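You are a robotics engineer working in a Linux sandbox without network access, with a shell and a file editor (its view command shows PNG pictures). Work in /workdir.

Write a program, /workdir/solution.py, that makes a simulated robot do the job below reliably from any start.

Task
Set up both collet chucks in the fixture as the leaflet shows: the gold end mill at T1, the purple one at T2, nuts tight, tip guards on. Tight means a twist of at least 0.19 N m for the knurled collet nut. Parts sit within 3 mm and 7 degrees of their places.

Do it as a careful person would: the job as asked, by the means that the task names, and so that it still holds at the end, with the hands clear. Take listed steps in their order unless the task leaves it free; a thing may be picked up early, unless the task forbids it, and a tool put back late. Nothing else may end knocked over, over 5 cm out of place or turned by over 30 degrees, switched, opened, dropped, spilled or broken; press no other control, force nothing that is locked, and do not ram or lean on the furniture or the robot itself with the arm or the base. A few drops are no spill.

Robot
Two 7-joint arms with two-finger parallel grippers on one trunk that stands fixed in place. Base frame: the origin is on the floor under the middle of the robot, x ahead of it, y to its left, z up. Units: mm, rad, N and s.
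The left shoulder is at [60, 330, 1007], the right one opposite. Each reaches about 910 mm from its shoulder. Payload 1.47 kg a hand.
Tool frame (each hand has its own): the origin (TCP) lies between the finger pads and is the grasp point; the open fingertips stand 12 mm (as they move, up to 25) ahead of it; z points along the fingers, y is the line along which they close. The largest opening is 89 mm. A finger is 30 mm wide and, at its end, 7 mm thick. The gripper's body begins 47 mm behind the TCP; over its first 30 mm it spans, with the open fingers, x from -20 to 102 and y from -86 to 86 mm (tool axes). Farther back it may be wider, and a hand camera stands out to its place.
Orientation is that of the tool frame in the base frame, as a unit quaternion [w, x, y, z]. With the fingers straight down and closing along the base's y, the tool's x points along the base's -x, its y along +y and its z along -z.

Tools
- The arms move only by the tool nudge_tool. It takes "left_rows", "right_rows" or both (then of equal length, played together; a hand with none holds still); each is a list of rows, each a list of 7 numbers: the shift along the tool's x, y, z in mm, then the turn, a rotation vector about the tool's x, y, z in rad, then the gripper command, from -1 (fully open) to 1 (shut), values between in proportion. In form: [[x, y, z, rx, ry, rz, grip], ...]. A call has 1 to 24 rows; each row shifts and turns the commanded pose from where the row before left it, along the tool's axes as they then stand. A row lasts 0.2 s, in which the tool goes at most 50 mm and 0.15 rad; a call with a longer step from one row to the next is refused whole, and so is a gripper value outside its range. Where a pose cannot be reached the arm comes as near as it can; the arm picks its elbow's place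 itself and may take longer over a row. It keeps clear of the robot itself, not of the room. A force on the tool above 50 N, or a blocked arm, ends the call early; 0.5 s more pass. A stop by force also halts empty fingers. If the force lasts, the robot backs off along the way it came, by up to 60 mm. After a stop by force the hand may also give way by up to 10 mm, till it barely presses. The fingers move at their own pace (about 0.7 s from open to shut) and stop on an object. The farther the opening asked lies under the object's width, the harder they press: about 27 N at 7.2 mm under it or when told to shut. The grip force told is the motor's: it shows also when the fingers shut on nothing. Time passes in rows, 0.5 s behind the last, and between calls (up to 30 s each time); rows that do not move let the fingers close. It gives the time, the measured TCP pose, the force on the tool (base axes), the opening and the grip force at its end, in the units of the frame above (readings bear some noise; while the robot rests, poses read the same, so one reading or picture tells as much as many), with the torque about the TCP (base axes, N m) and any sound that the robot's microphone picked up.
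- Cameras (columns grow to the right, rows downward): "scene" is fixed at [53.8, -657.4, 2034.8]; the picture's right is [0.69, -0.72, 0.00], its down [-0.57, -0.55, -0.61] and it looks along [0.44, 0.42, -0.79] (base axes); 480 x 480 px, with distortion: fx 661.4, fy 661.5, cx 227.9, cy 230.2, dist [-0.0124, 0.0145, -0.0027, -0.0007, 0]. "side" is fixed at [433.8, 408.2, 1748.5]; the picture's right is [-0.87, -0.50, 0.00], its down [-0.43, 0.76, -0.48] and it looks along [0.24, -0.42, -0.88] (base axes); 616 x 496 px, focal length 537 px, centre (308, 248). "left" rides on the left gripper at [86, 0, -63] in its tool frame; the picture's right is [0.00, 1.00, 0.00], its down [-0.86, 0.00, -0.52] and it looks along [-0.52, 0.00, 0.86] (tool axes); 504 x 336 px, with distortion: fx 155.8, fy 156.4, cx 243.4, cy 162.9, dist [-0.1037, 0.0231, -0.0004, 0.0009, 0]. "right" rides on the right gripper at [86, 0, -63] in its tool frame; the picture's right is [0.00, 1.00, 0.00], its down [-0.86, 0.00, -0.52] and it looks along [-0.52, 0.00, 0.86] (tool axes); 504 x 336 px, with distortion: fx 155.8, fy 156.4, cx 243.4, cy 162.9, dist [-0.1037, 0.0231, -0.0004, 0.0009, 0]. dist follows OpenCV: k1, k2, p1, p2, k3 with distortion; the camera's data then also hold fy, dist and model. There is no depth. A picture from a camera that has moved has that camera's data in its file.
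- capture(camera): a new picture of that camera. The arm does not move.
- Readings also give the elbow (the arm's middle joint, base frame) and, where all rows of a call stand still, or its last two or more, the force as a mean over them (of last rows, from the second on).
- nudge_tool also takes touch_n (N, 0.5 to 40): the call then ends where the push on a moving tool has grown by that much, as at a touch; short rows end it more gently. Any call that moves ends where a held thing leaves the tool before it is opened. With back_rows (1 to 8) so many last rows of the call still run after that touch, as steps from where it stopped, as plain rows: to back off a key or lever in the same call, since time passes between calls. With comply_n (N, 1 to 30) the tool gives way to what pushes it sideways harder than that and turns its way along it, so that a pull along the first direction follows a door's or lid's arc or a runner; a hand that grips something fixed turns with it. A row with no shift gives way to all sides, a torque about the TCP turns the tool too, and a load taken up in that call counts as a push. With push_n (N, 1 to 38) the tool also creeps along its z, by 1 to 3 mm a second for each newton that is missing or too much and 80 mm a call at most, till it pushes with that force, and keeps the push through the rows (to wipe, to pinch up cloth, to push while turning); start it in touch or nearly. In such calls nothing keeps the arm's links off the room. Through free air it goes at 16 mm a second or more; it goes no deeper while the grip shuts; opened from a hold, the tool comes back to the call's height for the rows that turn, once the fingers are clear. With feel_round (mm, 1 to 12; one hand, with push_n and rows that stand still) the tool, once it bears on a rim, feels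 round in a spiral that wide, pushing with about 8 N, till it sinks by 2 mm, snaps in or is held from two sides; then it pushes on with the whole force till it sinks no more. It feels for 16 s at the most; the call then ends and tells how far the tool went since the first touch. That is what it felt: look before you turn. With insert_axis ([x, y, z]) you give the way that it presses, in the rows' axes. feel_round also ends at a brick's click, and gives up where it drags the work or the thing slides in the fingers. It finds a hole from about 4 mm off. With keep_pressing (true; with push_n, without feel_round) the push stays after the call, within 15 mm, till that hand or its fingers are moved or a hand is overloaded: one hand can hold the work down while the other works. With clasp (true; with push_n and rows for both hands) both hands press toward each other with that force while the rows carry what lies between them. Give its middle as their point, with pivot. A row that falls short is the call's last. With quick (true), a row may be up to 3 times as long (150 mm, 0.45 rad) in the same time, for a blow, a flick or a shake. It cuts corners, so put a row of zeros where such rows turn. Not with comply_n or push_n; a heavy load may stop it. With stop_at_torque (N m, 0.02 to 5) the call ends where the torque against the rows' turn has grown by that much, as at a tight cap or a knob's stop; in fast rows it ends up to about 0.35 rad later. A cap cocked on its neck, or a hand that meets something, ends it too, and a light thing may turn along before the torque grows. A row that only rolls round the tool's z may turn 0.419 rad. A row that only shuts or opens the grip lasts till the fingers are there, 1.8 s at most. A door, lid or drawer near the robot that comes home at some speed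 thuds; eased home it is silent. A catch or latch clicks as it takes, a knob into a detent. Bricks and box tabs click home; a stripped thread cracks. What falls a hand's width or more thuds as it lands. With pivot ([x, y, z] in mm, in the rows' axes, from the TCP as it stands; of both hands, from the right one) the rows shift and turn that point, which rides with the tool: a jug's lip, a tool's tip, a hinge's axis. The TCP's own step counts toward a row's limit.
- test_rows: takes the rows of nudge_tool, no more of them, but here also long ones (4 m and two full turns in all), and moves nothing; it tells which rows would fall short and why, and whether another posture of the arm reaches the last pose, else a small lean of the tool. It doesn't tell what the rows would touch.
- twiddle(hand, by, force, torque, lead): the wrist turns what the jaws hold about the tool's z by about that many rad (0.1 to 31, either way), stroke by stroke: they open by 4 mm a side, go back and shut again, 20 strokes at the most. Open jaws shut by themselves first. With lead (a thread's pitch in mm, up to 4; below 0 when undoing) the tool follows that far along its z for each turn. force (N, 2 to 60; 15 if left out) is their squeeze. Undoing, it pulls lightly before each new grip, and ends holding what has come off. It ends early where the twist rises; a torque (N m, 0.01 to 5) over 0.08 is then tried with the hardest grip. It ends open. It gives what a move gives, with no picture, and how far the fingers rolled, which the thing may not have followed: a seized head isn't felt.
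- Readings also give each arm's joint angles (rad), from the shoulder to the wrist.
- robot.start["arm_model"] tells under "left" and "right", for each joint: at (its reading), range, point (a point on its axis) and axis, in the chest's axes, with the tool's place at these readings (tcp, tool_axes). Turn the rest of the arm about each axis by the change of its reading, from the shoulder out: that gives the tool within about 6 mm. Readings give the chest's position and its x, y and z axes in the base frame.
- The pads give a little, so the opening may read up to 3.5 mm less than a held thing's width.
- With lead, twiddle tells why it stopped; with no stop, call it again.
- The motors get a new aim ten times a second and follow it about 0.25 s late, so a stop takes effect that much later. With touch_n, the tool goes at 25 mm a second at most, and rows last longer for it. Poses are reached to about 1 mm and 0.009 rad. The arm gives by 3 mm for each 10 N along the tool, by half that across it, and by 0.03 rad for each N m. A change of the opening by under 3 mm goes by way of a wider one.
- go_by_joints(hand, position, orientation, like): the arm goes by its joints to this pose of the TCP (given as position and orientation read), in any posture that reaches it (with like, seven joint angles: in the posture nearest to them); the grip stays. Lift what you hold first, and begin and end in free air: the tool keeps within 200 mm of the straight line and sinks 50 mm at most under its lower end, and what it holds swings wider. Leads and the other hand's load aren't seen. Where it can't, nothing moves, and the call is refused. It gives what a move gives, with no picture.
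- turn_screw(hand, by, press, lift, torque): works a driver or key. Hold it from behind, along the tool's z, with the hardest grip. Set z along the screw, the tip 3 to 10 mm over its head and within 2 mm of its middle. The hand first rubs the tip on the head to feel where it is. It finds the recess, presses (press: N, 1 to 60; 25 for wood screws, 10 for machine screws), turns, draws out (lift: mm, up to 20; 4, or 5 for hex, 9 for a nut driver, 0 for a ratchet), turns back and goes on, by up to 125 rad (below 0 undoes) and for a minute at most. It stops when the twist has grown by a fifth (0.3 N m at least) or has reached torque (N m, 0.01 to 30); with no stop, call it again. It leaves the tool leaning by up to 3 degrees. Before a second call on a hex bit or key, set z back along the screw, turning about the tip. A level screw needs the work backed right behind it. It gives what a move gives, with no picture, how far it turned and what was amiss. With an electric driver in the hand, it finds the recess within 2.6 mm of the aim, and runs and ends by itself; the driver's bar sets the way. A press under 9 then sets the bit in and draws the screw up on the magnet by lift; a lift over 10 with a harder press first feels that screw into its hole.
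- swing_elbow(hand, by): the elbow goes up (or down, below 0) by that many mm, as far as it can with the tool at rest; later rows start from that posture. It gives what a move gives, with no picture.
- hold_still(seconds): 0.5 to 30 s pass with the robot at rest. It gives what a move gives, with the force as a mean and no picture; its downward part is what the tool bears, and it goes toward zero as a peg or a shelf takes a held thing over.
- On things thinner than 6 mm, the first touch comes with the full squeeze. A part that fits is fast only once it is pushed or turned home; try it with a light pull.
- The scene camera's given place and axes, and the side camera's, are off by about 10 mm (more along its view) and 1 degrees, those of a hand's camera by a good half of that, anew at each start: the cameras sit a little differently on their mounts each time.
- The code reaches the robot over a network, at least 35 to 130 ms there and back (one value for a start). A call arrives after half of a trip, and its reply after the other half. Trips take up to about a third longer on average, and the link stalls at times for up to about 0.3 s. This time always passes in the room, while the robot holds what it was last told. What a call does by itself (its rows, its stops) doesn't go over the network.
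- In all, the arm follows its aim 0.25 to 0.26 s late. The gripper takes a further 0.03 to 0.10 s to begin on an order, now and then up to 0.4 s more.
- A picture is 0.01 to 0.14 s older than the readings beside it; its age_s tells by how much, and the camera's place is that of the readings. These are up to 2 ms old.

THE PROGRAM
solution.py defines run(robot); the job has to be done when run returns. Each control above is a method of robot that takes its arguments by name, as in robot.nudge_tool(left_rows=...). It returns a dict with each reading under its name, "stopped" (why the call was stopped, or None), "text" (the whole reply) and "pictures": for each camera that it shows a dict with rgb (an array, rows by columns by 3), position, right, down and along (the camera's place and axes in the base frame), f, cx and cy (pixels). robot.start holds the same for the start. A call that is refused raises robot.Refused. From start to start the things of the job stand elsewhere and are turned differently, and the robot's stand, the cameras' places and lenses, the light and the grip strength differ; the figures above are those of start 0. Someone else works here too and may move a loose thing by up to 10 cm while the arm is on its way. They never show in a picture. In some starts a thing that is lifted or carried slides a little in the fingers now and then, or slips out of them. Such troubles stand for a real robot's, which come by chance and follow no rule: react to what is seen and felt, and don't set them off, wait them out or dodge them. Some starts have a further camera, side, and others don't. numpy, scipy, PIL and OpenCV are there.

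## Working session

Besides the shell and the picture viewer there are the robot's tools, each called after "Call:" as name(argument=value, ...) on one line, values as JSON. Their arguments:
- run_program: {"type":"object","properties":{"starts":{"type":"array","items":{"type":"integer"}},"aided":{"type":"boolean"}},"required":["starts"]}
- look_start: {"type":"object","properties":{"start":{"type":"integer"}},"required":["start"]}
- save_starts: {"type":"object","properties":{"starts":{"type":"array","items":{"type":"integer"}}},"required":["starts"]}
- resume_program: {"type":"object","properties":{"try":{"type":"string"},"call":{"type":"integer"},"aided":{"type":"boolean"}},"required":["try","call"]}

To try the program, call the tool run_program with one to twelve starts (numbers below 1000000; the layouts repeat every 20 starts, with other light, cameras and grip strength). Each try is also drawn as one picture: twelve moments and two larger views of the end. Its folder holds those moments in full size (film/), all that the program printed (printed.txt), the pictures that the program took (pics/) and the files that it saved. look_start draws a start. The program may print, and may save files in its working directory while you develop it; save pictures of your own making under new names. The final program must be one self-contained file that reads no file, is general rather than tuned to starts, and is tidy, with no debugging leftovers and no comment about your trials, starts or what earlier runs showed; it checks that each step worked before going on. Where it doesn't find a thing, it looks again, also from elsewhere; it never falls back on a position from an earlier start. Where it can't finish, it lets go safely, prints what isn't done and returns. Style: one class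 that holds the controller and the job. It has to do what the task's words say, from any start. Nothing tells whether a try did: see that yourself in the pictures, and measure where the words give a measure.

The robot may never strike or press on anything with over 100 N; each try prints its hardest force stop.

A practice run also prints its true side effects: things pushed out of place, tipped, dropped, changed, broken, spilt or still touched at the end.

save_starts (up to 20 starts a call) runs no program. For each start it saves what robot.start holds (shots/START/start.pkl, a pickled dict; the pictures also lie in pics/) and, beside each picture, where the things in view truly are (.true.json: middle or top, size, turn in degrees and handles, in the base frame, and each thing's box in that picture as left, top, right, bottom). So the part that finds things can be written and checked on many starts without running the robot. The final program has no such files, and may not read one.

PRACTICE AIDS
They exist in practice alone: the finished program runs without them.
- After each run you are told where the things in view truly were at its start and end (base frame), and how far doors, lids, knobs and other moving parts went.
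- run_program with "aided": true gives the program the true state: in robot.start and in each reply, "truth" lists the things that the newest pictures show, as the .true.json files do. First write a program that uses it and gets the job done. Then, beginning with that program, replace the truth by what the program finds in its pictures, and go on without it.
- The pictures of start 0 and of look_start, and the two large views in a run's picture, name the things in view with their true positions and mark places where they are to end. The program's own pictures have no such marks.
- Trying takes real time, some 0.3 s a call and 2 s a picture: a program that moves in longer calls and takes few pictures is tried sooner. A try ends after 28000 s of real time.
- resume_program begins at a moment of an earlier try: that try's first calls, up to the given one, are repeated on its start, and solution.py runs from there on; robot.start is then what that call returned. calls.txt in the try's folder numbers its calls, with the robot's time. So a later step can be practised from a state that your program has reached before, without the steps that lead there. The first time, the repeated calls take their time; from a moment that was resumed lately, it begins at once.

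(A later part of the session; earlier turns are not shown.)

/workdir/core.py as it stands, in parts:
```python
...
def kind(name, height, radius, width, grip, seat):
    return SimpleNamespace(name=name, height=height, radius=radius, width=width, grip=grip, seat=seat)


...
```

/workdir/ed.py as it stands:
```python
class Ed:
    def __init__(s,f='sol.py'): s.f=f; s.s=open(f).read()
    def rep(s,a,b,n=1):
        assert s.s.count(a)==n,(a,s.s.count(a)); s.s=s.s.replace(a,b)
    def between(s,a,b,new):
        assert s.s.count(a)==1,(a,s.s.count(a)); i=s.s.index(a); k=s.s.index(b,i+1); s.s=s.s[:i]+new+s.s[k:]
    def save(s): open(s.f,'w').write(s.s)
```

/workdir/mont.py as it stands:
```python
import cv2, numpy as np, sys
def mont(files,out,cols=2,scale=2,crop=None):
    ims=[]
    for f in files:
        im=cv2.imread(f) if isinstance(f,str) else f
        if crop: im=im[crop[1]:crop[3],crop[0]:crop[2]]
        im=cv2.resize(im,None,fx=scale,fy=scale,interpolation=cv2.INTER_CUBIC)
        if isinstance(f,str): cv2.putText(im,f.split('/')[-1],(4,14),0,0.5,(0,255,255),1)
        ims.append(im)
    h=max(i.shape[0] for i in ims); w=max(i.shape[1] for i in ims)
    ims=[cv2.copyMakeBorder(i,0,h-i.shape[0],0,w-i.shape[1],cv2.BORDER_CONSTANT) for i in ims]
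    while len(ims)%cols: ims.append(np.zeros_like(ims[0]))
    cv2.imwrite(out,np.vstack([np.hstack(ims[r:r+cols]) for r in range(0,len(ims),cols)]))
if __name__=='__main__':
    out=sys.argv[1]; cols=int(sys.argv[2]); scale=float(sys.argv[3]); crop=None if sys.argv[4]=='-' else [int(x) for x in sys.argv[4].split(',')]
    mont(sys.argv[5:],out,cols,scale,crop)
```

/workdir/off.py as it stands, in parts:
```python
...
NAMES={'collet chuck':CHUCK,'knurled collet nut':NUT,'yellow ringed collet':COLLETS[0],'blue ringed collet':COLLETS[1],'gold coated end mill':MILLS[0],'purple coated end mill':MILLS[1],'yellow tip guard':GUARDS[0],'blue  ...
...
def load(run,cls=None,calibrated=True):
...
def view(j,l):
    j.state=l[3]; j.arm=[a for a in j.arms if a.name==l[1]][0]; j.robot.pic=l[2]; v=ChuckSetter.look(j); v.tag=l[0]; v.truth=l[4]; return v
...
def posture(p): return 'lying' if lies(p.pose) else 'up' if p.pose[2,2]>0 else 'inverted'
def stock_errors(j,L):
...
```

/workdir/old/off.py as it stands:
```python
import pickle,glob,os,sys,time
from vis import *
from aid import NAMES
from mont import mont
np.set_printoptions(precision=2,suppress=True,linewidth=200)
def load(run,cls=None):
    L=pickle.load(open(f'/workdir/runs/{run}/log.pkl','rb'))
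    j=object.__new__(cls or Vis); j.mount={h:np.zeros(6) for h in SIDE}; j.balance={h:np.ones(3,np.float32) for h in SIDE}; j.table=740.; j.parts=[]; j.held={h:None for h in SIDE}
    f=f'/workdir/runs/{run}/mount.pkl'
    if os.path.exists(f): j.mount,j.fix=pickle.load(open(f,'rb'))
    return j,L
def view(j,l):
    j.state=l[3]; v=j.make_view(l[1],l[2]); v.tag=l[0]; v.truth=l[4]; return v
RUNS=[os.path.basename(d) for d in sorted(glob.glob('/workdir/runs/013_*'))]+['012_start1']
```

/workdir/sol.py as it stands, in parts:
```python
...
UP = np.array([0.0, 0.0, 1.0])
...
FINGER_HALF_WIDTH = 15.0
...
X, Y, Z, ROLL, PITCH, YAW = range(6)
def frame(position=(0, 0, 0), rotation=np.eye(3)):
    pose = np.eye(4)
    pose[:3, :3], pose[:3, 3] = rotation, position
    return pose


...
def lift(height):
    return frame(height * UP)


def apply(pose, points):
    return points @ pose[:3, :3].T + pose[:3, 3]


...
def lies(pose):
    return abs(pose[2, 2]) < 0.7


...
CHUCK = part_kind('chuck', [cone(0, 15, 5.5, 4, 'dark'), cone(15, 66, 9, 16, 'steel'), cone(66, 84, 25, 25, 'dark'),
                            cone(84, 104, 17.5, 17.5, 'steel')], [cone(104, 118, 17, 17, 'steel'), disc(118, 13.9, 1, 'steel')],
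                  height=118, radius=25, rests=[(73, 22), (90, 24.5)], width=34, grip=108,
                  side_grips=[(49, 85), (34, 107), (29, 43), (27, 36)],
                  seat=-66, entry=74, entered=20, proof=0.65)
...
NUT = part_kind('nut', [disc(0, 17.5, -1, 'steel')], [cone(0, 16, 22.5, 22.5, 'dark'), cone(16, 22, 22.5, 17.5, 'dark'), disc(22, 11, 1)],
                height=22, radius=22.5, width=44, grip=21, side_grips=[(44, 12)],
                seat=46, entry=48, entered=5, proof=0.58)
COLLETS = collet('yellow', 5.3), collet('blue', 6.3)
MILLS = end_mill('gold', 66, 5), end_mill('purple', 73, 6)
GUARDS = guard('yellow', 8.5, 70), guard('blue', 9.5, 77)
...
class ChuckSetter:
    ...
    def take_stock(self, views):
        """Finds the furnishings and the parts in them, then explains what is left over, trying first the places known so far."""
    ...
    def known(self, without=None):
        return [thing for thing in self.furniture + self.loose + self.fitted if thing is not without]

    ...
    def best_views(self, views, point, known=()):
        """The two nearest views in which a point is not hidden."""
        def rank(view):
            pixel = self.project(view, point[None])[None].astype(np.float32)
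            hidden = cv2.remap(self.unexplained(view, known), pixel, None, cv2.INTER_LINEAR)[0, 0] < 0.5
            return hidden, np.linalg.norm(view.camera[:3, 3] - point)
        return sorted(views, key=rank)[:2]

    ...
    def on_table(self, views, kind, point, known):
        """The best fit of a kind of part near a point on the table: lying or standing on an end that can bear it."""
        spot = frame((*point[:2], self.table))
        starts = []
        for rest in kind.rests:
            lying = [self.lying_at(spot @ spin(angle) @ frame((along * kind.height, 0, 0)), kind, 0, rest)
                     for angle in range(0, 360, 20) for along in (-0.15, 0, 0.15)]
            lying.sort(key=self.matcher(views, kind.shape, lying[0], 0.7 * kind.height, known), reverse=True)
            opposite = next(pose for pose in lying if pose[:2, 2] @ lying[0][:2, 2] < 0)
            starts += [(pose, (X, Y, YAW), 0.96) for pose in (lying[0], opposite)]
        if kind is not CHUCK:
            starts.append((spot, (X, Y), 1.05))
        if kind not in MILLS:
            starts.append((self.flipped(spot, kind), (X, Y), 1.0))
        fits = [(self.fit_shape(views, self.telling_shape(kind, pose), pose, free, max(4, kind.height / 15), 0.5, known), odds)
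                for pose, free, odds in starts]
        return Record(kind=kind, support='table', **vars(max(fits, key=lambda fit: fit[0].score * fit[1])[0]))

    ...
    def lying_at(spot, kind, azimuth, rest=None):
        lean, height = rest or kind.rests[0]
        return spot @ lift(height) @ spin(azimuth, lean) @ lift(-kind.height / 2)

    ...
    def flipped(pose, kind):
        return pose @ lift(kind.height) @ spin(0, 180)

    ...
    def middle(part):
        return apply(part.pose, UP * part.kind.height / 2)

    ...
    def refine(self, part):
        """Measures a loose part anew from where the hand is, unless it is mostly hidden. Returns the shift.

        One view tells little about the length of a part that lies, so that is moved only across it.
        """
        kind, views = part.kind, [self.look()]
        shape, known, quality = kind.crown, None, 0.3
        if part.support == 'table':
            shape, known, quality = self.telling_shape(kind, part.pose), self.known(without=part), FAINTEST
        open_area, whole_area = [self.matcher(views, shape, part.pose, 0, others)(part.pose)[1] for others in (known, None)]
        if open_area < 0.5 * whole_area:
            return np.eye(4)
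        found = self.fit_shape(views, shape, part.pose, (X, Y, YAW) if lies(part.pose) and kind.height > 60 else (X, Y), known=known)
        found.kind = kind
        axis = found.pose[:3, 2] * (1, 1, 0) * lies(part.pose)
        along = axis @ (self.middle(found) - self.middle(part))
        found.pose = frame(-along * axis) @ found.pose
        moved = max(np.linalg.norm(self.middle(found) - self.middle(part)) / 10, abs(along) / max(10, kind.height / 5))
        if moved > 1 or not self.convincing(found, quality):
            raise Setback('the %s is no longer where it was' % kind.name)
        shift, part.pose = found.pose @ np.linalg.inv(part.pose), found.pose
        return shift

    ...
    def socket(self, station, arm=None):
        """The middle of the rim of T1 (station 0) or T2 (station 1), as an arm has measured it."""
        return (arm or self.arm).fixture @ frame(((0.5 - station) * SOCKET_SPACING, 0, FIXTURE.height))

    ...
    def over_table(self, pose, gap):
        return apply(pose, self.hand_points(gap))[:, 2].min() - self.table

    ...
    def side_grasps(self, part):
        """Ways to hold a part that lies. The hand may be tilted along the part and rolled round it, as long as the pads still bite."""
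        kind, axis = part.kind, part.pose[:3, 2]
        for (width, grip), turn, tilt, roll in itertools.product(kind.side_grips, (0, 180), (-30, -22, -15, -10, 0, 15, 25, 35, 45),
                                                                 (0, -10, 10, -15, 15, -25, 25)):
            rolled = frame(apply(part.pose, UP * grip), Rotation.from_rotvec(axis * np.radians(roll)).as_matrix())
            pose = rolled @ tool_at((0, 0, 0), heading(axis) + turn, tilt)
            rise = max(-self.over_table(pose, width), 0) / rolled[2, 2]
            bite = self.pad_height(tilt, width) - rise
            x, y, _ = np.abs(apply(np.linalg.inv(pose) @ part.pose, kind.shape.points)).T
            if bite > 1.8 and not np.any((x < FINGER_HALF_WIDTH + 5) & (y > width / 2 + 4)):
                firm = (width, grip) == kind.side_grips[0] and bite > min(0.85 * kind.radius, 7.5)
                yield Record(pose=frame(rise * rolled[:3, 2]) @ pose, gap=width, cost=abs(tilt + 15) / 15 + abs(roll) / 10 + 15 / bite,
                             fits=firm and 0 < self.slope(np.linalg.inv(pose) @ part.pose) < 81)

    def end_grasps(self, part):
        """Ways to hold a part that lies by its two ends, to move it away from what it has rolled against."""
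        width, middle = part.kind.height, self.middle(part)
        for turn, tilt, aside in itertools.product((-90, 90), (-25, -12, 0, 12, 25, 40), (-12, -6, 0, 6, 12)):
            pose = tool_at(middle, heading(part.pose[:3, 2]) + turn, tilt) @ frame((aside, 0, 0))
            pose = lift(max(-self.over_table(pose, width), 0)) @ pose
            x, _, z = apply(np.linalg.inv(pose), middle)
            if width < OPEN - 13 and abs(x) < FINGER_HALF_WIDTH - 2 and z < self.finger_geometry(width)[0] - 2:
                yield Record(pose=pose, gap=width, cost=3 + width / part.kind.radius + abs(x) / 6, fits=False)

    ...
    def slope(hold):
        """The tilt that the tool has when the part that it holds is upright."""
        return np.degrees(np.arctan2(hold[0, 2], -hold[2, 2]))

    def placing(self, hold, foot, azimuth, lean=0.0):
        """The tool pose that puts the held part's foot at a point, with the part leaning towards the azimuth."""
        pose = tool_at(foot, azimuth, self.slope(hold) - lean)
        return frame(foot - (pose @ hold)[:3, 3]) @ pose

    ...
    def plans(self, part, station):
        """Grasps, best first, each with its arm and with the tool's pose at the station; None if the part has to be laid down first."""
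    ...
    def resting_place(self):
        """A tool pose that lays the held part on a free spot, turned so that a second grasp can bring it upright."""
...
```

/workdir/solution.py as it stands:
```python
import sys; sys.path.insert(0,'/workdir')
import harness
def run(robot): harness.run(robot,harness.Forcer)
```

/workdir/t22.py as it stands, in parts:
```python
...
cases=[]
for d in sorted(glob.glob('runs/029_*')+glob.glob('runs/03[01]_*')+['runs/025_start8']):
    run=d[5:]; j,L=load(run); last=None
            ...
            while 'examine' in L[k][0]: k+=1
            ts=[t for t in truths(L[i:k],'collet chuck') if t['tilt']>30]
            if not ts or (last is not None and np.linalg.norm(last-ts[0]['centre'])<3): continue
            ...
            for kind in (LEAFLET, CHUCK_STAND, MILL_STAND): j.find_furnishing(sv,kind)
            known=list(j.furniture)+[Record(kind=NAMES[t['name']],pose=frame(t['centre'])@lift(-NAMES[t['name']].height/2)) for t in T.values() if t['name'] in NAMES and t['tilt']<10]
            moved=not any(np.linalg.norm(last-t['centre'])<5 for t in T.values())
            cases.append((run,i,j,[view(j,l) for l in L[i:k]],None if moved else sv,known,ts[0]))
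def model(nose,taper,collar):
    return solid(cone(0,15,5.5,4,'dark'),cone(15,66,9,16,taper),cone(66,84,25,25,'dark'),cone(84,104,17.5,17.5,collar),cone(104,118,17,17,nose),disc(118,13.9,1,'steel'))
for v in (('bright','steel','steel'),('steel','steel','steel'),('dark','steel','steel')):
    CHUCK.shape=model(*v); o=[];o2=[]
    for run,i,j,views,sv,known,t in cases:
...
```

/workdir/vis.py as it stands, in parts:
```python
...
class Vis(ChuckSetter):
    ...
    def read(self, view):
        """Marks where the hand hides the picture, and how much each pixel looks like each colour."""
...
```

Call:
run_program(starts=[5,10,14,18], aided=true)

```text
start 5: the program ran to its end; ended at 247 s after 159 calls; force stops 0; side effects: cc chuck on the floor; cc chuck on the floor; picture: runs/032_start5/film.png
truly, at the start (base frame, mm): collet chuck middle [685.0, 248.0, 807.0], turned -4.0 degrees; yellow ringed collet middle [633.0, -184.0, 758.0], turned 64.0 degrees; gold coated end mill middle [753.0, -279.0, 779.0], turned 69.0 degrees; yellow tip guard middle [579.0, -305.0, 752.0], turned 71.0 degrees; collet chuck middle [722.0, 165.0, 807.0], turned 38.0 degrees; blue ringed collet middle [722.0, -407.0, 758.0], turned 83.0 degrees; purple coated end mill middle [733.0, -331.0, 782.0], turned 109.0 degrees; blue tip guard middle [526.0, -326.0, 752.0], turned 73.0 degrees; knurled collet nut middle [542.0, 47.0, 751.0], turned 94.0 degrees; knurled collet nut middle [542.0, 285.0, 751.0], turned 121.0 degrees
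truly, at the end (base frame, mm): collet chuck middle [591.0, 233.0, 22.0], turned -76.0 degrees; yellow ringed collet middle [633.0, -184.0, 758.0], turned 64.0 degrees; gold coated end mill middle [753.0, -279.0, 779.0], turned 69.0 degrees; yellow tip guard middle [579.0, -305.0, 752.0], turned 71.0 degrees; collet chuck middle [582.0, 397.0, 24.0], turned -85.0 degrees; blue ringed collet middle [722.0, -407.0, 758.0], turned 83.0 degrees; purple coated end mill middle [733.0, -331.0, 782.0], turned 109.0 degrees; blue tip guard middle [526.0, -326.0, 752.0], turned 73.0 degrees; knurled collet nut middle [542.0, 47.0, 751.0], turned 94.0 degrees; knurled collet nut middle [542.0, 285.0, 751.0], turned 121.0 degrees; chuck stand middle [703.0, 206.0, 777.0], turned -66.0 degrees; end mill stand middle [743.0, -305.0, 755.0], turned -111.0 degrees

start 10: the program ran to its end; ended at 523 s after 330 calls; force stops 0; side effects: none; picture: runs/032_start10/film.png
truly, at the start (base frame, mm): collet chuck middle [674.0, 300.0, 807.0], turned 0.0 degrees; yellow ringed collet middle [640.0, -202.0, 758.0], turned 75.0 degrees; gold coated end mill middle [734.0, -326.0, 779.0], turned 112.0 degrees; yellow tip guard middle [538.0, -319.0, 752.0], turned 98.0 degrees; collet chuck middle [716.0, 220.0, 807.0], turned 42.0 degrees; blue ringed collet middle [639.0, -405.0, 758.0], turned 61.0 degrees; purple coated end mill middle [755.0, -378.0, 782.0], turned 152.0 degrees; blue tip guard middle [517.0, -251.0, 752.0], turned 100.0 degrees; knurled collet nut middle [577.0, 98.0, 751.0], turned 122.0 degrees; knurled collet nut middle [577.0, 203.0, 751.0], turned 67.0 degrees; chuck stand middle [695.0, 260.0, 777.0], turned -62.0 degrees
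truly, at the end (base frame, mm): collet chuck middle [674.0, 300.0, 807.0], turned 0.0 degrees; yellow ringed collet middle [641.0, -201.0, 758.0], turned 75.0 degrees; gold coated end mill middle [734.0, -326.0, 779.0], turned 112.0 degrees; yellow tip guard middle [538.0, -319.0, 752.0], turned 98.0 degrees; collet chuck middle [597.0, -155.0, 765.0], turned 144.0 degrees; blue ringed collet middle [613.0, -437.0, 758.0], turned 72.0 degrees; purple coated end mill middle [755.0, -378.0, 782.0], turned 152.0 degrees; blue tip guard middle [517.0, -251.0, 752.0], turned 100.0 degrees; knurled collet nut middle [602.0, 130.0, 751.0], turned 97.0 degrees; knurled collet nut middle [577.0, 203.0, 751.0], turned 67.0 degrees; chuck stand middle [695.0, 260.0, 777.0], turned -62.0 degrees; end mill stand middle [744.0, -352.0, 755.0], turned -68.0 degrees

start 14: the program ran to its end; ended at 300 s after 189 calls; force stops 0; side effects: none; picture: runs/032_start14/film.png
truly, at the start (base frame, mm): collet chuck middle [705.0, 298.0, 807.0], turned 3.0 degrees; yellow ringed collet middle [574.0, -166.0, 758.0], turned 92.0 degrees; gold coated end mill middle [750.0, -363.0, 779.0], turned 62.0 degrees; yellow tip guard middle [621.0, -207.0, 752.0], turned 62.0 degrees; collet chuck middle [751.0, 221.0, 807.0], turned 45.0 degrees; blue ringed collet middle [668.0, -257.0, 758.0], turned 54.0 degrees; purple coated end mill middle [723.0, -413.0, 782.0], turned 102.0 degrees; blue tip guard middle [618.0, -295.0, 752.0], turned 70.0 degrees; knurled collet nut middle [608.0, 53.0, 751.0], turned 89.0 degrees; knurled collet nut middle [564.0, 183.0, 751.0], turned 86.0 degrees; end mill stand middle [736.0, -388.0, 755.0], turned -118.0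 degrees
truly, at the end (base frame, mm): collet chuck middle [705.0, 298.0, 807.0], turned 3.0 degrees; yellow ringed collet middle [574.0, -166.0, 758.0], turned 92.0 degrees; gold coated end mill middle [750.0, -363.0, 779.0], turned 62.0 degrees; yellow tip guard middle [621.0, -207.0, 752.0], turned 62.0 degrees; collet chuck middle [560.0, -5.0, 799.0], turned -9.0 degrees; blue ringed collet middle [668.0, -257.0, 758.0], turned 54.0 degrees; purple coated end mill middle [723.0, -413.0, 782.0], turned 102.0 degrees; blue tip guard middle [618.0, -295.0, 752.0], turned 70.0 degrees; knurled collet nut middle [608.0, 53.0, 751.0], turned 89.0 degrees; knurled collet nut middle [564.0, 183.0, 751.0], turned 86.0 degrees; chuck stand middle [728.0, 260.0, 777.0], turned -59.0 degrees; end mill stand middle [736.0, -388.0, 755.0], turned -118.0 degrees

start 18: the program ran to its end; ended at 556 s after 352 calls; force stops 0; side effects: none; picture: runs/032_start18/film.png
truly, at the start (base frame, mm): collet chuck middle [726.0, 285.0, 807.0], turned -30.0 degrees; yellow ringed collet middle [580.0, -176.0, 758.0], turned 56.0 degrees; gold coated end mill middle [738.0, -281.0, 779.0], turned 56.0 degrees; yellow tip guard middle [541.0, -283.0, 752.0], turned 98.0 degrees; collet chuck middle [722.0, 195.0, 807.0], turned 12.0 degrees; blue ringed collet middle [681.0, -397.0, 758.0], turned 71.0 degrees; purple coated end mill middle [707.0, -327.0, 782.0], turned 96.0 degrees; blue tip guard middle [625.0, -363.0, 752.0], turned 119.0 degrees; knurled collet nut middle [612.0, 70.0, 751.0], turned 95.0 degrees; knurled collet nut middle [553.0, 264.0, 751.0], turned 92.0 degrees; chuck stand middle [724.0, 240.0, 777.0], turned -92.0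 degrees; end mill stand middle [723.0, -304.0, 755.0], turned -124.0 degrees
truly, at the end (base frame, mm): collet chuck middle [591.0, 143.0, 762.0], turned 97.0 degrees; yellow ringed collet middle [580.0, -176.0, 758.0], turned 56.0 degrees; gold coated end mill middle [738.0, -281.0, 779.0], turned 56.0 degrees; yellow tip guard middle [541.0, -283.0, 752.0], turned 98.0 degrees; collet chuck middle [723.0, 195.0, 807.0], turned 12.0 degrees; blue ringed collet middle [681.0, -397.0, 758.0], turned 71.0 degrees; purple coated end mill middle [707.0, -327.0, 782.0], turned 96.0 degrees; blue tip guard middle [625.0, -363.0, 752.0], turned 119.0 degrees; knurled collet nut middle [612.0, 70.0, 751.0], turned 95.0 degrees; knurled collet nut middle [553.0, 264.0, 751.0], turned 92.0 degrees; chuck stand middle [724.0, 240.0, 777.0], turned -92.0 degrees; end mill stand middle [723.0, -304.0, 755.0], turned -124.0 degrees
```

```bash
cd /workdir; cat > line.sh <<'EOF'
for d in runs/$1_*; do echo "== $d"; grep -h "STEP\|FORCE\|LAID\|SETBACK\|HELD\|MISSING\|Trace\|Error\|RELAY\|DROP\|examine" $d/dev.txt | sed -E 's/stock (#[0-9]+).*MISSING/stock \1 MISSING/; s/ t [0-9.]+ call [0-9]+.*//; s/plan \[[^]]*\]/plan/' | cut -c1-100 | awk '/^STEP/{printf "\n%s |",$2; next}{printf "%s |",$0}' | sed 's/  */ /g' | cut -c1-420; echo; done
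EOF
bash line.sh 032
```

```text
== runs/032_start10

c | HELD err [-0.9 0.6 -0.6] tilt 1 yaw 35 | DROP chuck [564.9 12. 756.2] |
c | examine #27 lying q0.55 err [-0.6 0.5 -0.4] tilt 73 yaw -5 hd 103 | FORCE 29 67 3 | plan left cost 14.8 az -74->-74 tilt -15->-15 roll 10 RELAY call 89 | LAID err [0.7 4. 1.9] tilt 73 yaw -39 hd 68 | examine #33 lying q0.56 err [-0.6 1.2 -0.4] tilt 73 yaw -39 hd 70 | SETBACK the chuck is no longer where it was |
c | examine #41 lying q0.57 err [-0.3 -1.1 -0.6] tilt 73 yaw -77 hd 162 | FORCE 34 64 13 | plan right cost 15.5 az -23->-23 tilt -16->-16 roll -14 RELAY call 137 | LAID err [-2. -2.1 1.6] tilt 73 yaw -114 hd 125 | examine #47 lying q0.56 err [-1.1 -0.6 -0.6] tilt 73 yaw -114 hd 126 | HELD err [ 0. -0.2 0.6] tilt 1 yaw -178 | DROP chuck [ 564.2 -269.8 771.3] |
c | examine #58 lying q0.55 err [-0.4 -1.3 -0.6] tilt 73 yaw 69 hd -22 | FORCE 27 64 23 | plan right cost 19.6 az -29->-29 tilt 27->27 roll 24 RELAY call 196 | LAID err [0.5 0.9 2.3] tilt 73 yaw 146 hd 56 | examine #64 lying q0.53 err [ 0.6 -0.5 -0.6] tilt 73 yaw 146 hd 54 | SETBACK stopped in row 15 (right hand): the force on the tool changed by as much as was asked; the |
c | examine #72 lying q0.54 err [ 0. -1.4 -0.6] tilt 73 yaw 146 hd 55 | FORCE 27 64 3 | plan right cost 17.2 az 52->52 tilt 0->0 roll 10 RELAY call 245 | SETBACK stopped in row 6 (right hand): the held thing left the tool; the commanded pose is now the |
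c | examine #81 lying q0.53 err [-1.1 0.4 0.4] tilt 74 yaw 92 hd 92 | FORCE 34 38 13 | plan right cost 16.5 az 268->268 tilt -16->-16 roll -14 RELAY call 278 | LAID err [-0.4 0.3 0.2] tilt 74 yaw 90 hd 90 | examine #87 lying q0.48 err [-0.4 0.2 0.4] tilt 74 yaw 90 hd 90 | HELD err [-1.1 0.8 3.1] tilt 2 yaw 21 | DROP chuck [ 551.1 -179.6 771.6] |

== runs/032_start14

c | HELD err [ 0.3 -0. -0.8] tilt 2 yaw 38 | DROP chuck [560.4 -2.2 758.5] |
c | examine #26 inverted q0.20 err [-5. 8.8 -0.5] tilt 1 yaw -9 | plan right cost 13.0 az 84->84 tilt 55->55 roll -0 RELAY call 86 | SETBACK the chuck is no longer where it was |
c | examine #33 inverted q0.19 err [-5.2 9.4 -0.5] tilt 1 yaw -9 | plan right cost 13.0 az 84->84 tilt 55->55 roll 0 RELAY call 107 | SETBACK the chuck is no longer where it was |
c | examine #40 inverted q0.21 err [-3.7 9. -0.5] tilt 1 yaw -9 | plan right cost 13.0 az 84->84 tilt 55->55 roll 0 RELAY call 128 | SETBACK the chuck is no longer where it was |
c | examine #47 inverted q0.19 err [-2.9 5.5 -0.5] tilt 1 yaw -9 | plan right cost 13.0 az 84->84 tilt 55->55 roll -0 RELAY call 149 | SETBACK the chuck is no longer where it was |
c | examine #55 inverted q0.20 err [-4.2 7.4 -0.5] tilt 1 yaw -9 | plan right cost 13.0 az 84->84 tilt 55->55 roll 0 RELAY call 173 | SETBACK the chuck is no longer where it was |

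== runs/032_start18

c | HELD err [-2.8 0.6 -0.8] tilt 4 yaw -52 | DROP chuck [598.8 -1.7 758.9] |
c | examine #27 lying q0.59 err [-1.4 0.8 -0.5] tilt 73 yaw -96 hd 172 | FORCE 34 75 18 | plan left cost 15.0 az -12->-12 tilt -23->-23 roll -14 RELAY call 90 | LAID err [-1.1 -1. -0.3] tilt 73 yaw -27 hd -116 | examine #33 lying q0.50 err [-1.7 0.3 -0.5] tilt 73 yaw -27 hd -117 | HELD err [ 1. -0. 1.6] tilt 1 yaw 64 | DROP chuck [556.7 122.7 771. ] |
c | examine #44 lying q0.57 err [-0.5 -0.1 -1. ] tilt 90 yaw 112 hd 23 | FORCE 29 43 13 | plan right cost 18.4 az 23->23 tilt 0->0 roll -10 RELAY call 150 | LAID err [ 4. -3. 5.3] tilt 90 yaw 47 hd -41 | examine #50 lying q0.56 err [ 0.5 0.4 -1. ] tilt 90 yaw 47 hd -43 | HELD err [-0.5 -0.3 0.9] tilt 1 yaw 122 | DROP chuck [565.1 -88.5 770.6] |
c | examine #61 lying q0.53 err [-0.2 1.5 -0.5] tilt 73 yaw 150 hd 58 | FORCE 34 60 0 | plan right cost 15.2 az 58->58 tilt 15->15 roll 0 RELAY call 208 | LAID err [-3.2 -0.5 12.9] tilt 73 yaw -165 hd 97 | examine #67 lying q0.52 err [-1.2 1.5 -0.5] tilt 73 yaw -165 hd 100 | HELD err [0.8 0.5 2.2] tilt 1 yaw 139 | DROP chuck [543.1 -57.7 773.3] |
c | examine #78 lying q0.54 err [ 0.3 0.1 -0.5] tilt 73 yaw 118 hd 31 | FORCE 29 66 18 | plan left cost 19.2 az 34->34 tilt 15->15 roll -10 RELAY call 268 | LAID err [-1. -0.5 0.5] tilt 73 yaw -3 hd -91 | examine #84 lying q0.51 err [-0.5 -1.3 -0.5] tilt 73 yaw -3 hd -92 | HELD err [-0.8 -1.4 5.1] tilt 5 yaw 56 | DROP chuck [547.4 125.6 776.6] |
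c | examine #95 lying q0.50 err [-0.2 -1.1 -0.5] tilt 73 yaw 95 hd 10 | FORCE 29 67 24 | plan right cost 23.2 az 15->15 tilt 26->26 roll -14 RELAY call 332 | SETBACK stopped in row 14 (right hand): the force on the tool changed by as much as was asked; the |

== runs/032_start5

c | HELD err [-1.2 0.3 -0.4] tilt 2 yaw 36 | DROP chuck [590.8 209.9 758.7] |stock #24 MISSING ['chuck'] |
c | HELD err [-1.5 0.9 -1.1] tilt 4 yaw -22 | DROP chuck [594.1 117.1 762.5] |stock #32 MISSING ['chuck', 'chuck'] |
c | SETBACK none found |stock #36 MISSING ['chuck', 'chuck'] |
c | SETBACK none found |stock #40 MISSING ['chuck', 'chuck'] |
c | SETBACK none found |stock #44 MISSING ['chuck', 'chuck'] |
c | SETBACK none found |stock #48 MISSING ['chuck'] |
```

```bash
cd /workdir && grep -h -B5 "SETBACK" runs/032_start10/dev.txt runs/032_start18/dev.txt | cut -c1-220 | grep -v "^stock"
```

```text
  LAID err [0.7 4.  1.9] tilt 73 yaw -39 hd 68
  examine #33 lying q0.56 err [-0.6  1.2 -0.4] tilt 73 yaw -39 hd 70
    miss [ 4.  -2.4 -2.8 -0.3 -0.1  0.6] rows 14 call 111 [  3. -30.  -3. 144.  -2.  46.   1.] []
  plan [550.4  22.2 761.6] right cost 3.0 az 70->27 tilt -10->63 roll 0  call 113
  refine #33 q0.56 a12990 err [  3.4 102.2  -2.4] tilt 84 yaw -93 hd 70
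  SETBACK the chuck is no longer where it was t 177.8 call 115 [ 0.5  0.8  0.3  1.2 -0.3  1.3 -0.4] 88.7
--
  LAID err [0.5 0.9 2.3] tilt 73 yaw 146 hd 56
  examine #64 lying q0.53 err [ 0.6 -0.5 -0.6] tilt 73 yaw 146 hd 54
  plan [ 553.6 -456.5  761.4] right cost 2.7 az 54->18 tilt -15->58 roll -0  call 220
  refine #64 q0.52 a2773 err [-1.1  1.4 -0.6] tilt 73 yaw 146 hd 45
  refine #65 q0.53 a2624 err [-0.1  0.7 -0.6] tilt 73 yaw 146 hd 51
  SETBACK stopped in row 15 (right hand): the force on the tool changed by as much as was asked; the commanded pose now lies on the row's line, as far along as the tool got t 353.2 call 226 [-0.1  0.5 -0.   1.9 -0.3  0.9
--
  refine #73 q0.55 a3324 err [-0.1 -1.2 -0.6] tilt 73 yaw 146 hd 54
  refine #74 q0.53 a8711 err [-0.6 -0.9 -0.6] tilt 73 yaw 146 hd 52
  touch over end [1.  1.8 6.7] stopped in row 7 (right hand): F [ 1.  -0.4  0. ] gap 39.7 call 253
  close 27 26.5
  rest [ 552.2 -158.   768.1] az 90 tilt 1 call 256
  SETBACK stopped in row 6 (right hand): the held thing left the tool; the commanded pose is now the measured one t 401.6 call 257 [-0.2  0.2 -0.1  2.3 -0.1  0.5 -1.1] 0.2
--
  examine #95 lying q0.50 err [-0.2 -1.1 -0.5] tilt 73 yaw 95 hd 10
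  FORCE 29 67 24
  plan [590.8 138.9 761.5] right cost 23.2 az 15->15 tilt 26->26 roll -14 RELAY call 332
  refine #95 q0.56 a3819 err [-0.3 -0.1 -0.5] tilt 73 yaw 95 hd 10
  refine #96 q0.58 a2755 err [-0.4  0.3 -0.5] tilt 73 yaw 95 hd 9
  SETBACK stopped in row 14 (right hand): the force on the tool changed by as much as was asked; the commanded pose now lies on the row's line, as far along as the tool got t 532.2 call 338 [ 0.6  0.7  0.2  1.8 -0.4  0.2
```

```bash
cd /workdir && cat > e5.py <<'EOF'
from ed import Ed
e=Ed()
e.rep("(29, 43), (27, 36)]","(28.5, 41)]")
e.rep("x < FINGER_HALF_WIDTH + 5","x < FINGER_HALF_WIDTH + 7")
e.rep("(34, 107)","(34, 108)")
e.rep("        starts = []\n        for rest in kind.rests:","        starts = [(spot, (X, Y), 1.05)] + [(self.flipped(spot, kind), (X, Y), 1.0)] * (kind not in MILLS)\n        for rest in kind.rests:")
e.between("        if kind is not CHUCK:\n            starts.append","        fits = [(self.fit_shape","")
e.rep("part.pose, (X, Y, YAW) if lies(part.pose) and kind.height > 60 else (X, Y), known=known)","part.pose, (X, Y), known=known)")
e.between("                firm = (width, grip) == kind.side_grips[0]","    def end_grasps",'''                spare = (width, grip) != kind.side_grips[0]
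                firm = not spare and bite > min(0.85 * kind.radius, 7.5)
                yield Record(pose=frame(rise * rolled[:3, 2]) @ pose, gap=width,
                             cost=abs(tilt + 15) / 15 + abs(roll) / 10 + 15 / bite + 2 * spare,
                             fits=firm and 0 < self.slope(np.linalg.inv(pose) @ part.pose) < 81)

''')
e.save()
e=Ed('t22.py')
e.rep("glob.glob('runs/03[01]_*')","glob.glob('runs/03[012]_*')")
e.rep("if t['tilt']>30]","if t['tilt']>30 or 790<t['centre'][2]<802]")
e.rep("for v in (('bright','steel','steel'),('steel','steel','steel'),('dark','steel','steel')):\n    CHUCK.shape=model(*v); o","for v in (1,):\n    o")
e.rep("if t['name'] in NAMES and t['tilt']<10]","if t['name'] in NAMES and t['tilt']<10 and np.linalg.norm(last-t['centre'])>5]")
e.save()
EOF
python e5.py && OMP_NUM_THREADS=1 python t22.py
```

```text
bash:  7574 Killed                     OMP_NUM_THREADS=1 python t22.py
```

```bash
cd /workdir && python - <<'EOF'
s=open('t22.py').read()
i=s.index("            cases.append(")
s=s[:i]+'''            t=ts[0]; p=np.array(t['centre'])+(8,-8,0)
            f=j.on_table([view(j,l) for l in L[i:k]],CHUCK,p,known); o='%s#%d t%d: %.0f/%.2f'%(run[1:3]+'_'+run[9:],i,t['tilt'],np.linalg.norm(j.middle(f)-t['centre']),f.quality)
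            if not moved: f=j.on_table(j.best_views(sv,p,known),CHUCK,p,known); o+=' s%.0f/%.2f'%(np.linalg.norm(j.middle(f)-t['centre']),f.quality)
            print(o,end=' | ',flush=True)
'''
open('t22.py','w').write(s)
EOF
OMP_NUM_THREADS=1 python t22.py
```

```text
25_8#56 t73: 2/0.59 s2/0.58 | 29_1#32 t90: 2/0.54 s1/0.56 | 29_14#32 t73: 1/0.60 s3/0.60 | 29_18#32 t90: 1/0.60 s3/0.59 | 29_18#38 t90: 1/0.57 | 29_3#32 t93: 3/0.62 s2/0.65 | 29_5#32 t90: 2/0.55 s3/0.51 | 29_5#44 t73: 2/0.54 s3/0.50 | 30_1#32 t73: 2/0.53 s1/0.57 | 30_1#52 t177: 2/0.38 s4/0.24 | 30_1#84 t177: 2/0.39 s3/0.31 | 30_10#32 t73: 1/0.51 s2/0.53 | 30_10#44 t74: 2/0.50 s4/0.49 | 30_11#32 t90: 1/0.58 s1/0.60 | 30_14#32 t73: 1/0.54 s1/0.54 | 30_14#44 t74: 1/0.57 s4/0.59 | 30_14#50 t73: 1/0.52 | 30_18#32 t73: 1/0.52 s1/0.58 | 30_18#43 t73: 1/0.51 s2/0.53 | 30_3#32 t73: 2/0.51 s2/0.57 | 30_5#32 t74: 2/0.51 s2/0.50 | 30_5#44 t71: 2/0.54 s2/0.60 | 30_7#38 t73: 2/0.50 s1/0.56 | 30_7#49 t74: 1/0.48 s4/0.55 | 31_10#24 t73: 1/0.55 s2/0.58 | 31_10#34 t74: 2/0.54 s3/0.58 | 31_10#94 t74: 2/0.55 s3/0.58 | 31_10#101 t74: 1/0.53 | 31_10#112 t74: 1/0.50 s4/0.49 | 31_18#118 t90: 1/0.61 s2/0.58 | 31_5#24 t74: 3/0.54 s3/0.55 | 31_5#41 t74: 2/0.51 | 31_5#125 t90: 1/0.52 s3/0.55 | 32_10#24 t73: 1/0.55 s2/0.58 | 32_10#31 t73: 1/0.56 | 32_10#38 t73: 2/0.58 s1/0.55 | 32_10#45 t73: 2/0.56 | 32_10#55 t73: 2/0.55 s3/0.51 | 32_10#62 t73: 1/0.53 | 32_10#79 t74: 1/0.53 s5/0.49 | 32_10#85 t74: 1/0.49 | 32_14#24 t1: 2/0.48 s3/0.49 | 32_18#24 t73: 1/0.59 s1/0.58 | 32_18#31 t73: 2/0.51 | 32_18#41 t90: 1/0.57 s2/0.56 | 32_18#48 t90: 1/0.56 | 32_18#58 t73: 2/0.54 s3/0.53 | 32_18#65 t73: 2/0.52 | 32_18#75 t73: 1/0.54 s2/0.55 | 32_18#82 t73: 1/0.51 | 32_18#92 t73: 1/0.50 s1/0.56 | 
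```

```bash
cd /workdir && cat > e6.py <<'EOF'
from ed import Ed
e=Ed()
e.rep("rests=[(73, 22), (90, 24.5)]","rests=[(90, 24.5), (73, 22)]")
e.rep("each as its tilt and the height of its middle.","the level one first, each as its tilt and the height of its middle.")
e.rep('''            lying = self.lying_at(frame(self.table * UP), kind, 0)
            tool = self.placing(part.hold, lying[:3, 3], 0, kind.rests[0][0])''','''            lying = self.lying_at(frame(self.table * UP), kind, 180)
            tool = self.placing(part.hold, lying[:3, 3], 0, -90)''')
e.save()
EOF
python e6.py && cat > t23.py <<'EOF'
from off import *
j,L=load('030_start1'); j.state=L[0][3]
j.fitted=[Record(kind=CHUCK,pose=j.socket(0)@lift(-66),support='station')]
j.take_stock([view(j,l) for l in L[48:52]]); print(stock_errors(j,L[48:52]))
c=[p for p in j.loose if p.kind is CHUCK][0]; print(len(j.plans(c,1)))
j.in_reach=lambda w: True
for kind in (CHUCK,NUT,COLLETS[0],GUARDS[0]):
    p=Record(kind=kind,support='table',pose=j.flipped(frame((600,-60,j.table)),kind)); P=j.plans(p,1)[0]; j.arm=P.arm; j.arm.aim=P.pose
    p.grasp,p.gap,p.hold=P.pose,P.gap,np.linalg.inv(P.pose)@p.pose; j.load=p
    r=j.resting_place(); q=r@p.hold; print(kind.name,'over table %.1f -> %.1f'%(j.over_table(P.pose,P.gap),j.over_table(r,P.gap)),'tilt %.0f'%j.slope(np.linalg.inv(r)),'middle',apply(q,UP*kind.height/2),'axis',q[:3,2]); j.load=None
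EOF
OMP_NUM_THREADS=1 python t23.py
```

```text
leafl 1/-0 chuck 2/-1 end m 2/-0 gem 0.7 q0.84 pem 2.3 q0.45 c!lying 45.9 q0.16 n 0.8 q0.61 n 0.7 q0.59 bc!lying 6.4 q0.32 btg 1.0 q0.69 ytg 0.6 q0.76 MISSING ['yellow collet']
75
chuck over table 13.7 -> 5.9 tilt -35 middle [553.14 -54.87 764.16] axis [ 0.33 -0.94  0.  ]
nut over table 2.0 -> 3.2 tilt -35 middle [553.14 -14.87 762.16] axis [-0.22  0.98  0.  ]
yellow collet over table 2.0 -> 0.0 tilt -35 middle [553.14 -54.87 752.16] axis [ 0.33 -0.94  0.  ]
yellow tip guard over table 2.0 -> 0.0 tilt -35 middle [553.14 -14.87 748.16] axis [-0.22  0.98  0.  ]
```

```bash
cd /workdir && cat > t23.py <<'EOF'
from off import *
for run,s,fit in (('030_start1',48,1),('030_start1',54,1),('030_start1',61,1),('032_start14',20,0),('032_start14',27,0),('032_start14',34,0)):
    j,L=load(run); j.state=L[0][3]
    while not all('survey' in l[0] for l in L[s:s+4]): s+=1
    j.fitted=[Record(kind=CHUCK,pose=j.socket(0)@lift(-66),support='station')]*fit
    j.take_stock([view(j,l) for l in L[s:s+4]]); e=stock_errors(j,L[s:s+4]); print(e[e.find('gem'):])
    c=[p for p in j.loose if p.kind is CHUCK and p.support=='table'][0]
    f=j.on_table([view(j,l) for l in L[s+4:s+6]],CHUCK,j.middle(c),j.known(without=c)); print('   ',j.middle(c),'->',posture(f),j.middle(f),f.quality)
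EOF
OMP_NUM_THREADS=1 python t23.py
```

```text
gem 0.7 q0.84 pem 2.3 q0.45 c!lying 45.9 q0.16 n 0.8 q0.61 n 0.7 q0.59 bc!lying 6.4 q0.32 btg 1.0 q0.69 ytg 0.6 q0.76 MISSING ['yellow collet']
    [ 656.47 -182.05  761.66] -> inverted [ 660.4  -157.47  798.66] 0.38135725
gem 0.8 q0.84 pem 2.3 q0.43 c!lying 46.8 q0.36 n 1.2 q0.68 n 0.8 q0.49 btg 0.3 q0.68 ytg 0.7 q0.75 bc!lying 6.9 q0.27 MISSING ['yellow collet']
    [ 671.32 -133.65  761.34] -> lying [ 684.66 -142.71  764.16] 0.35642126
gem 0.8 q0.87 pem 1.7 q0.46 c!inverted 2.3 q0.36 n 1.0 q0.72 n 1.0 q0.56 btg 1.4 q0.63 ytg 0.7 q0.77 bc!lying 7.1 q0.27 yc 1.6 q0.34
    [ 659.59 -157.28  798.34] -> inverted [ 658.61 -159.25  798.66] 0.38666204
gem 0.8 q0.96 pem 1.5 q0.59 c 2.1 q0.48 n 1.5 q0.66 n 0.6 q0.48 bc 0.6 q0.43 ytg 0.3 q0.82 yc 0.6 q0.32 btg 0.8 q0.76
    [557.98  -5.05 798.46] -> up [559.95  -7.02 798.46] 0.48135692
gem 1.2 q0.95 pem 1.9 q0.58 c 2.5 q0.49 n 2.4 q0.65 n 1.1 q0.47 bc 0.8 q0.42 ytg 0.5 q0.79 yc 1.0 q0.33 btg 0.8 q0.73
    [557.7   -5.47 798.24] -> up [559.67  -6.45 798.46] 0.4850817
gem 1.3 q0.94 pem 1.5 q0.58 c 2.9 q0.50 n 1.6 q0.65 n 1.1 q0.47 bc 0.8 q0.43 ytg 0.4 q0.79 yc 0.8 q0.32 btg 0.7 q0.74
    [557.28  -5.79 798.24] -> up [559.25  -6.77 798.46] 0.49196842
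```

```bash
cd /workdir && sed -i 's/harness.Forcer/harness.Dev/' solution.py && cp sol.py old/sol_033.py
```

```text
(no output)
```

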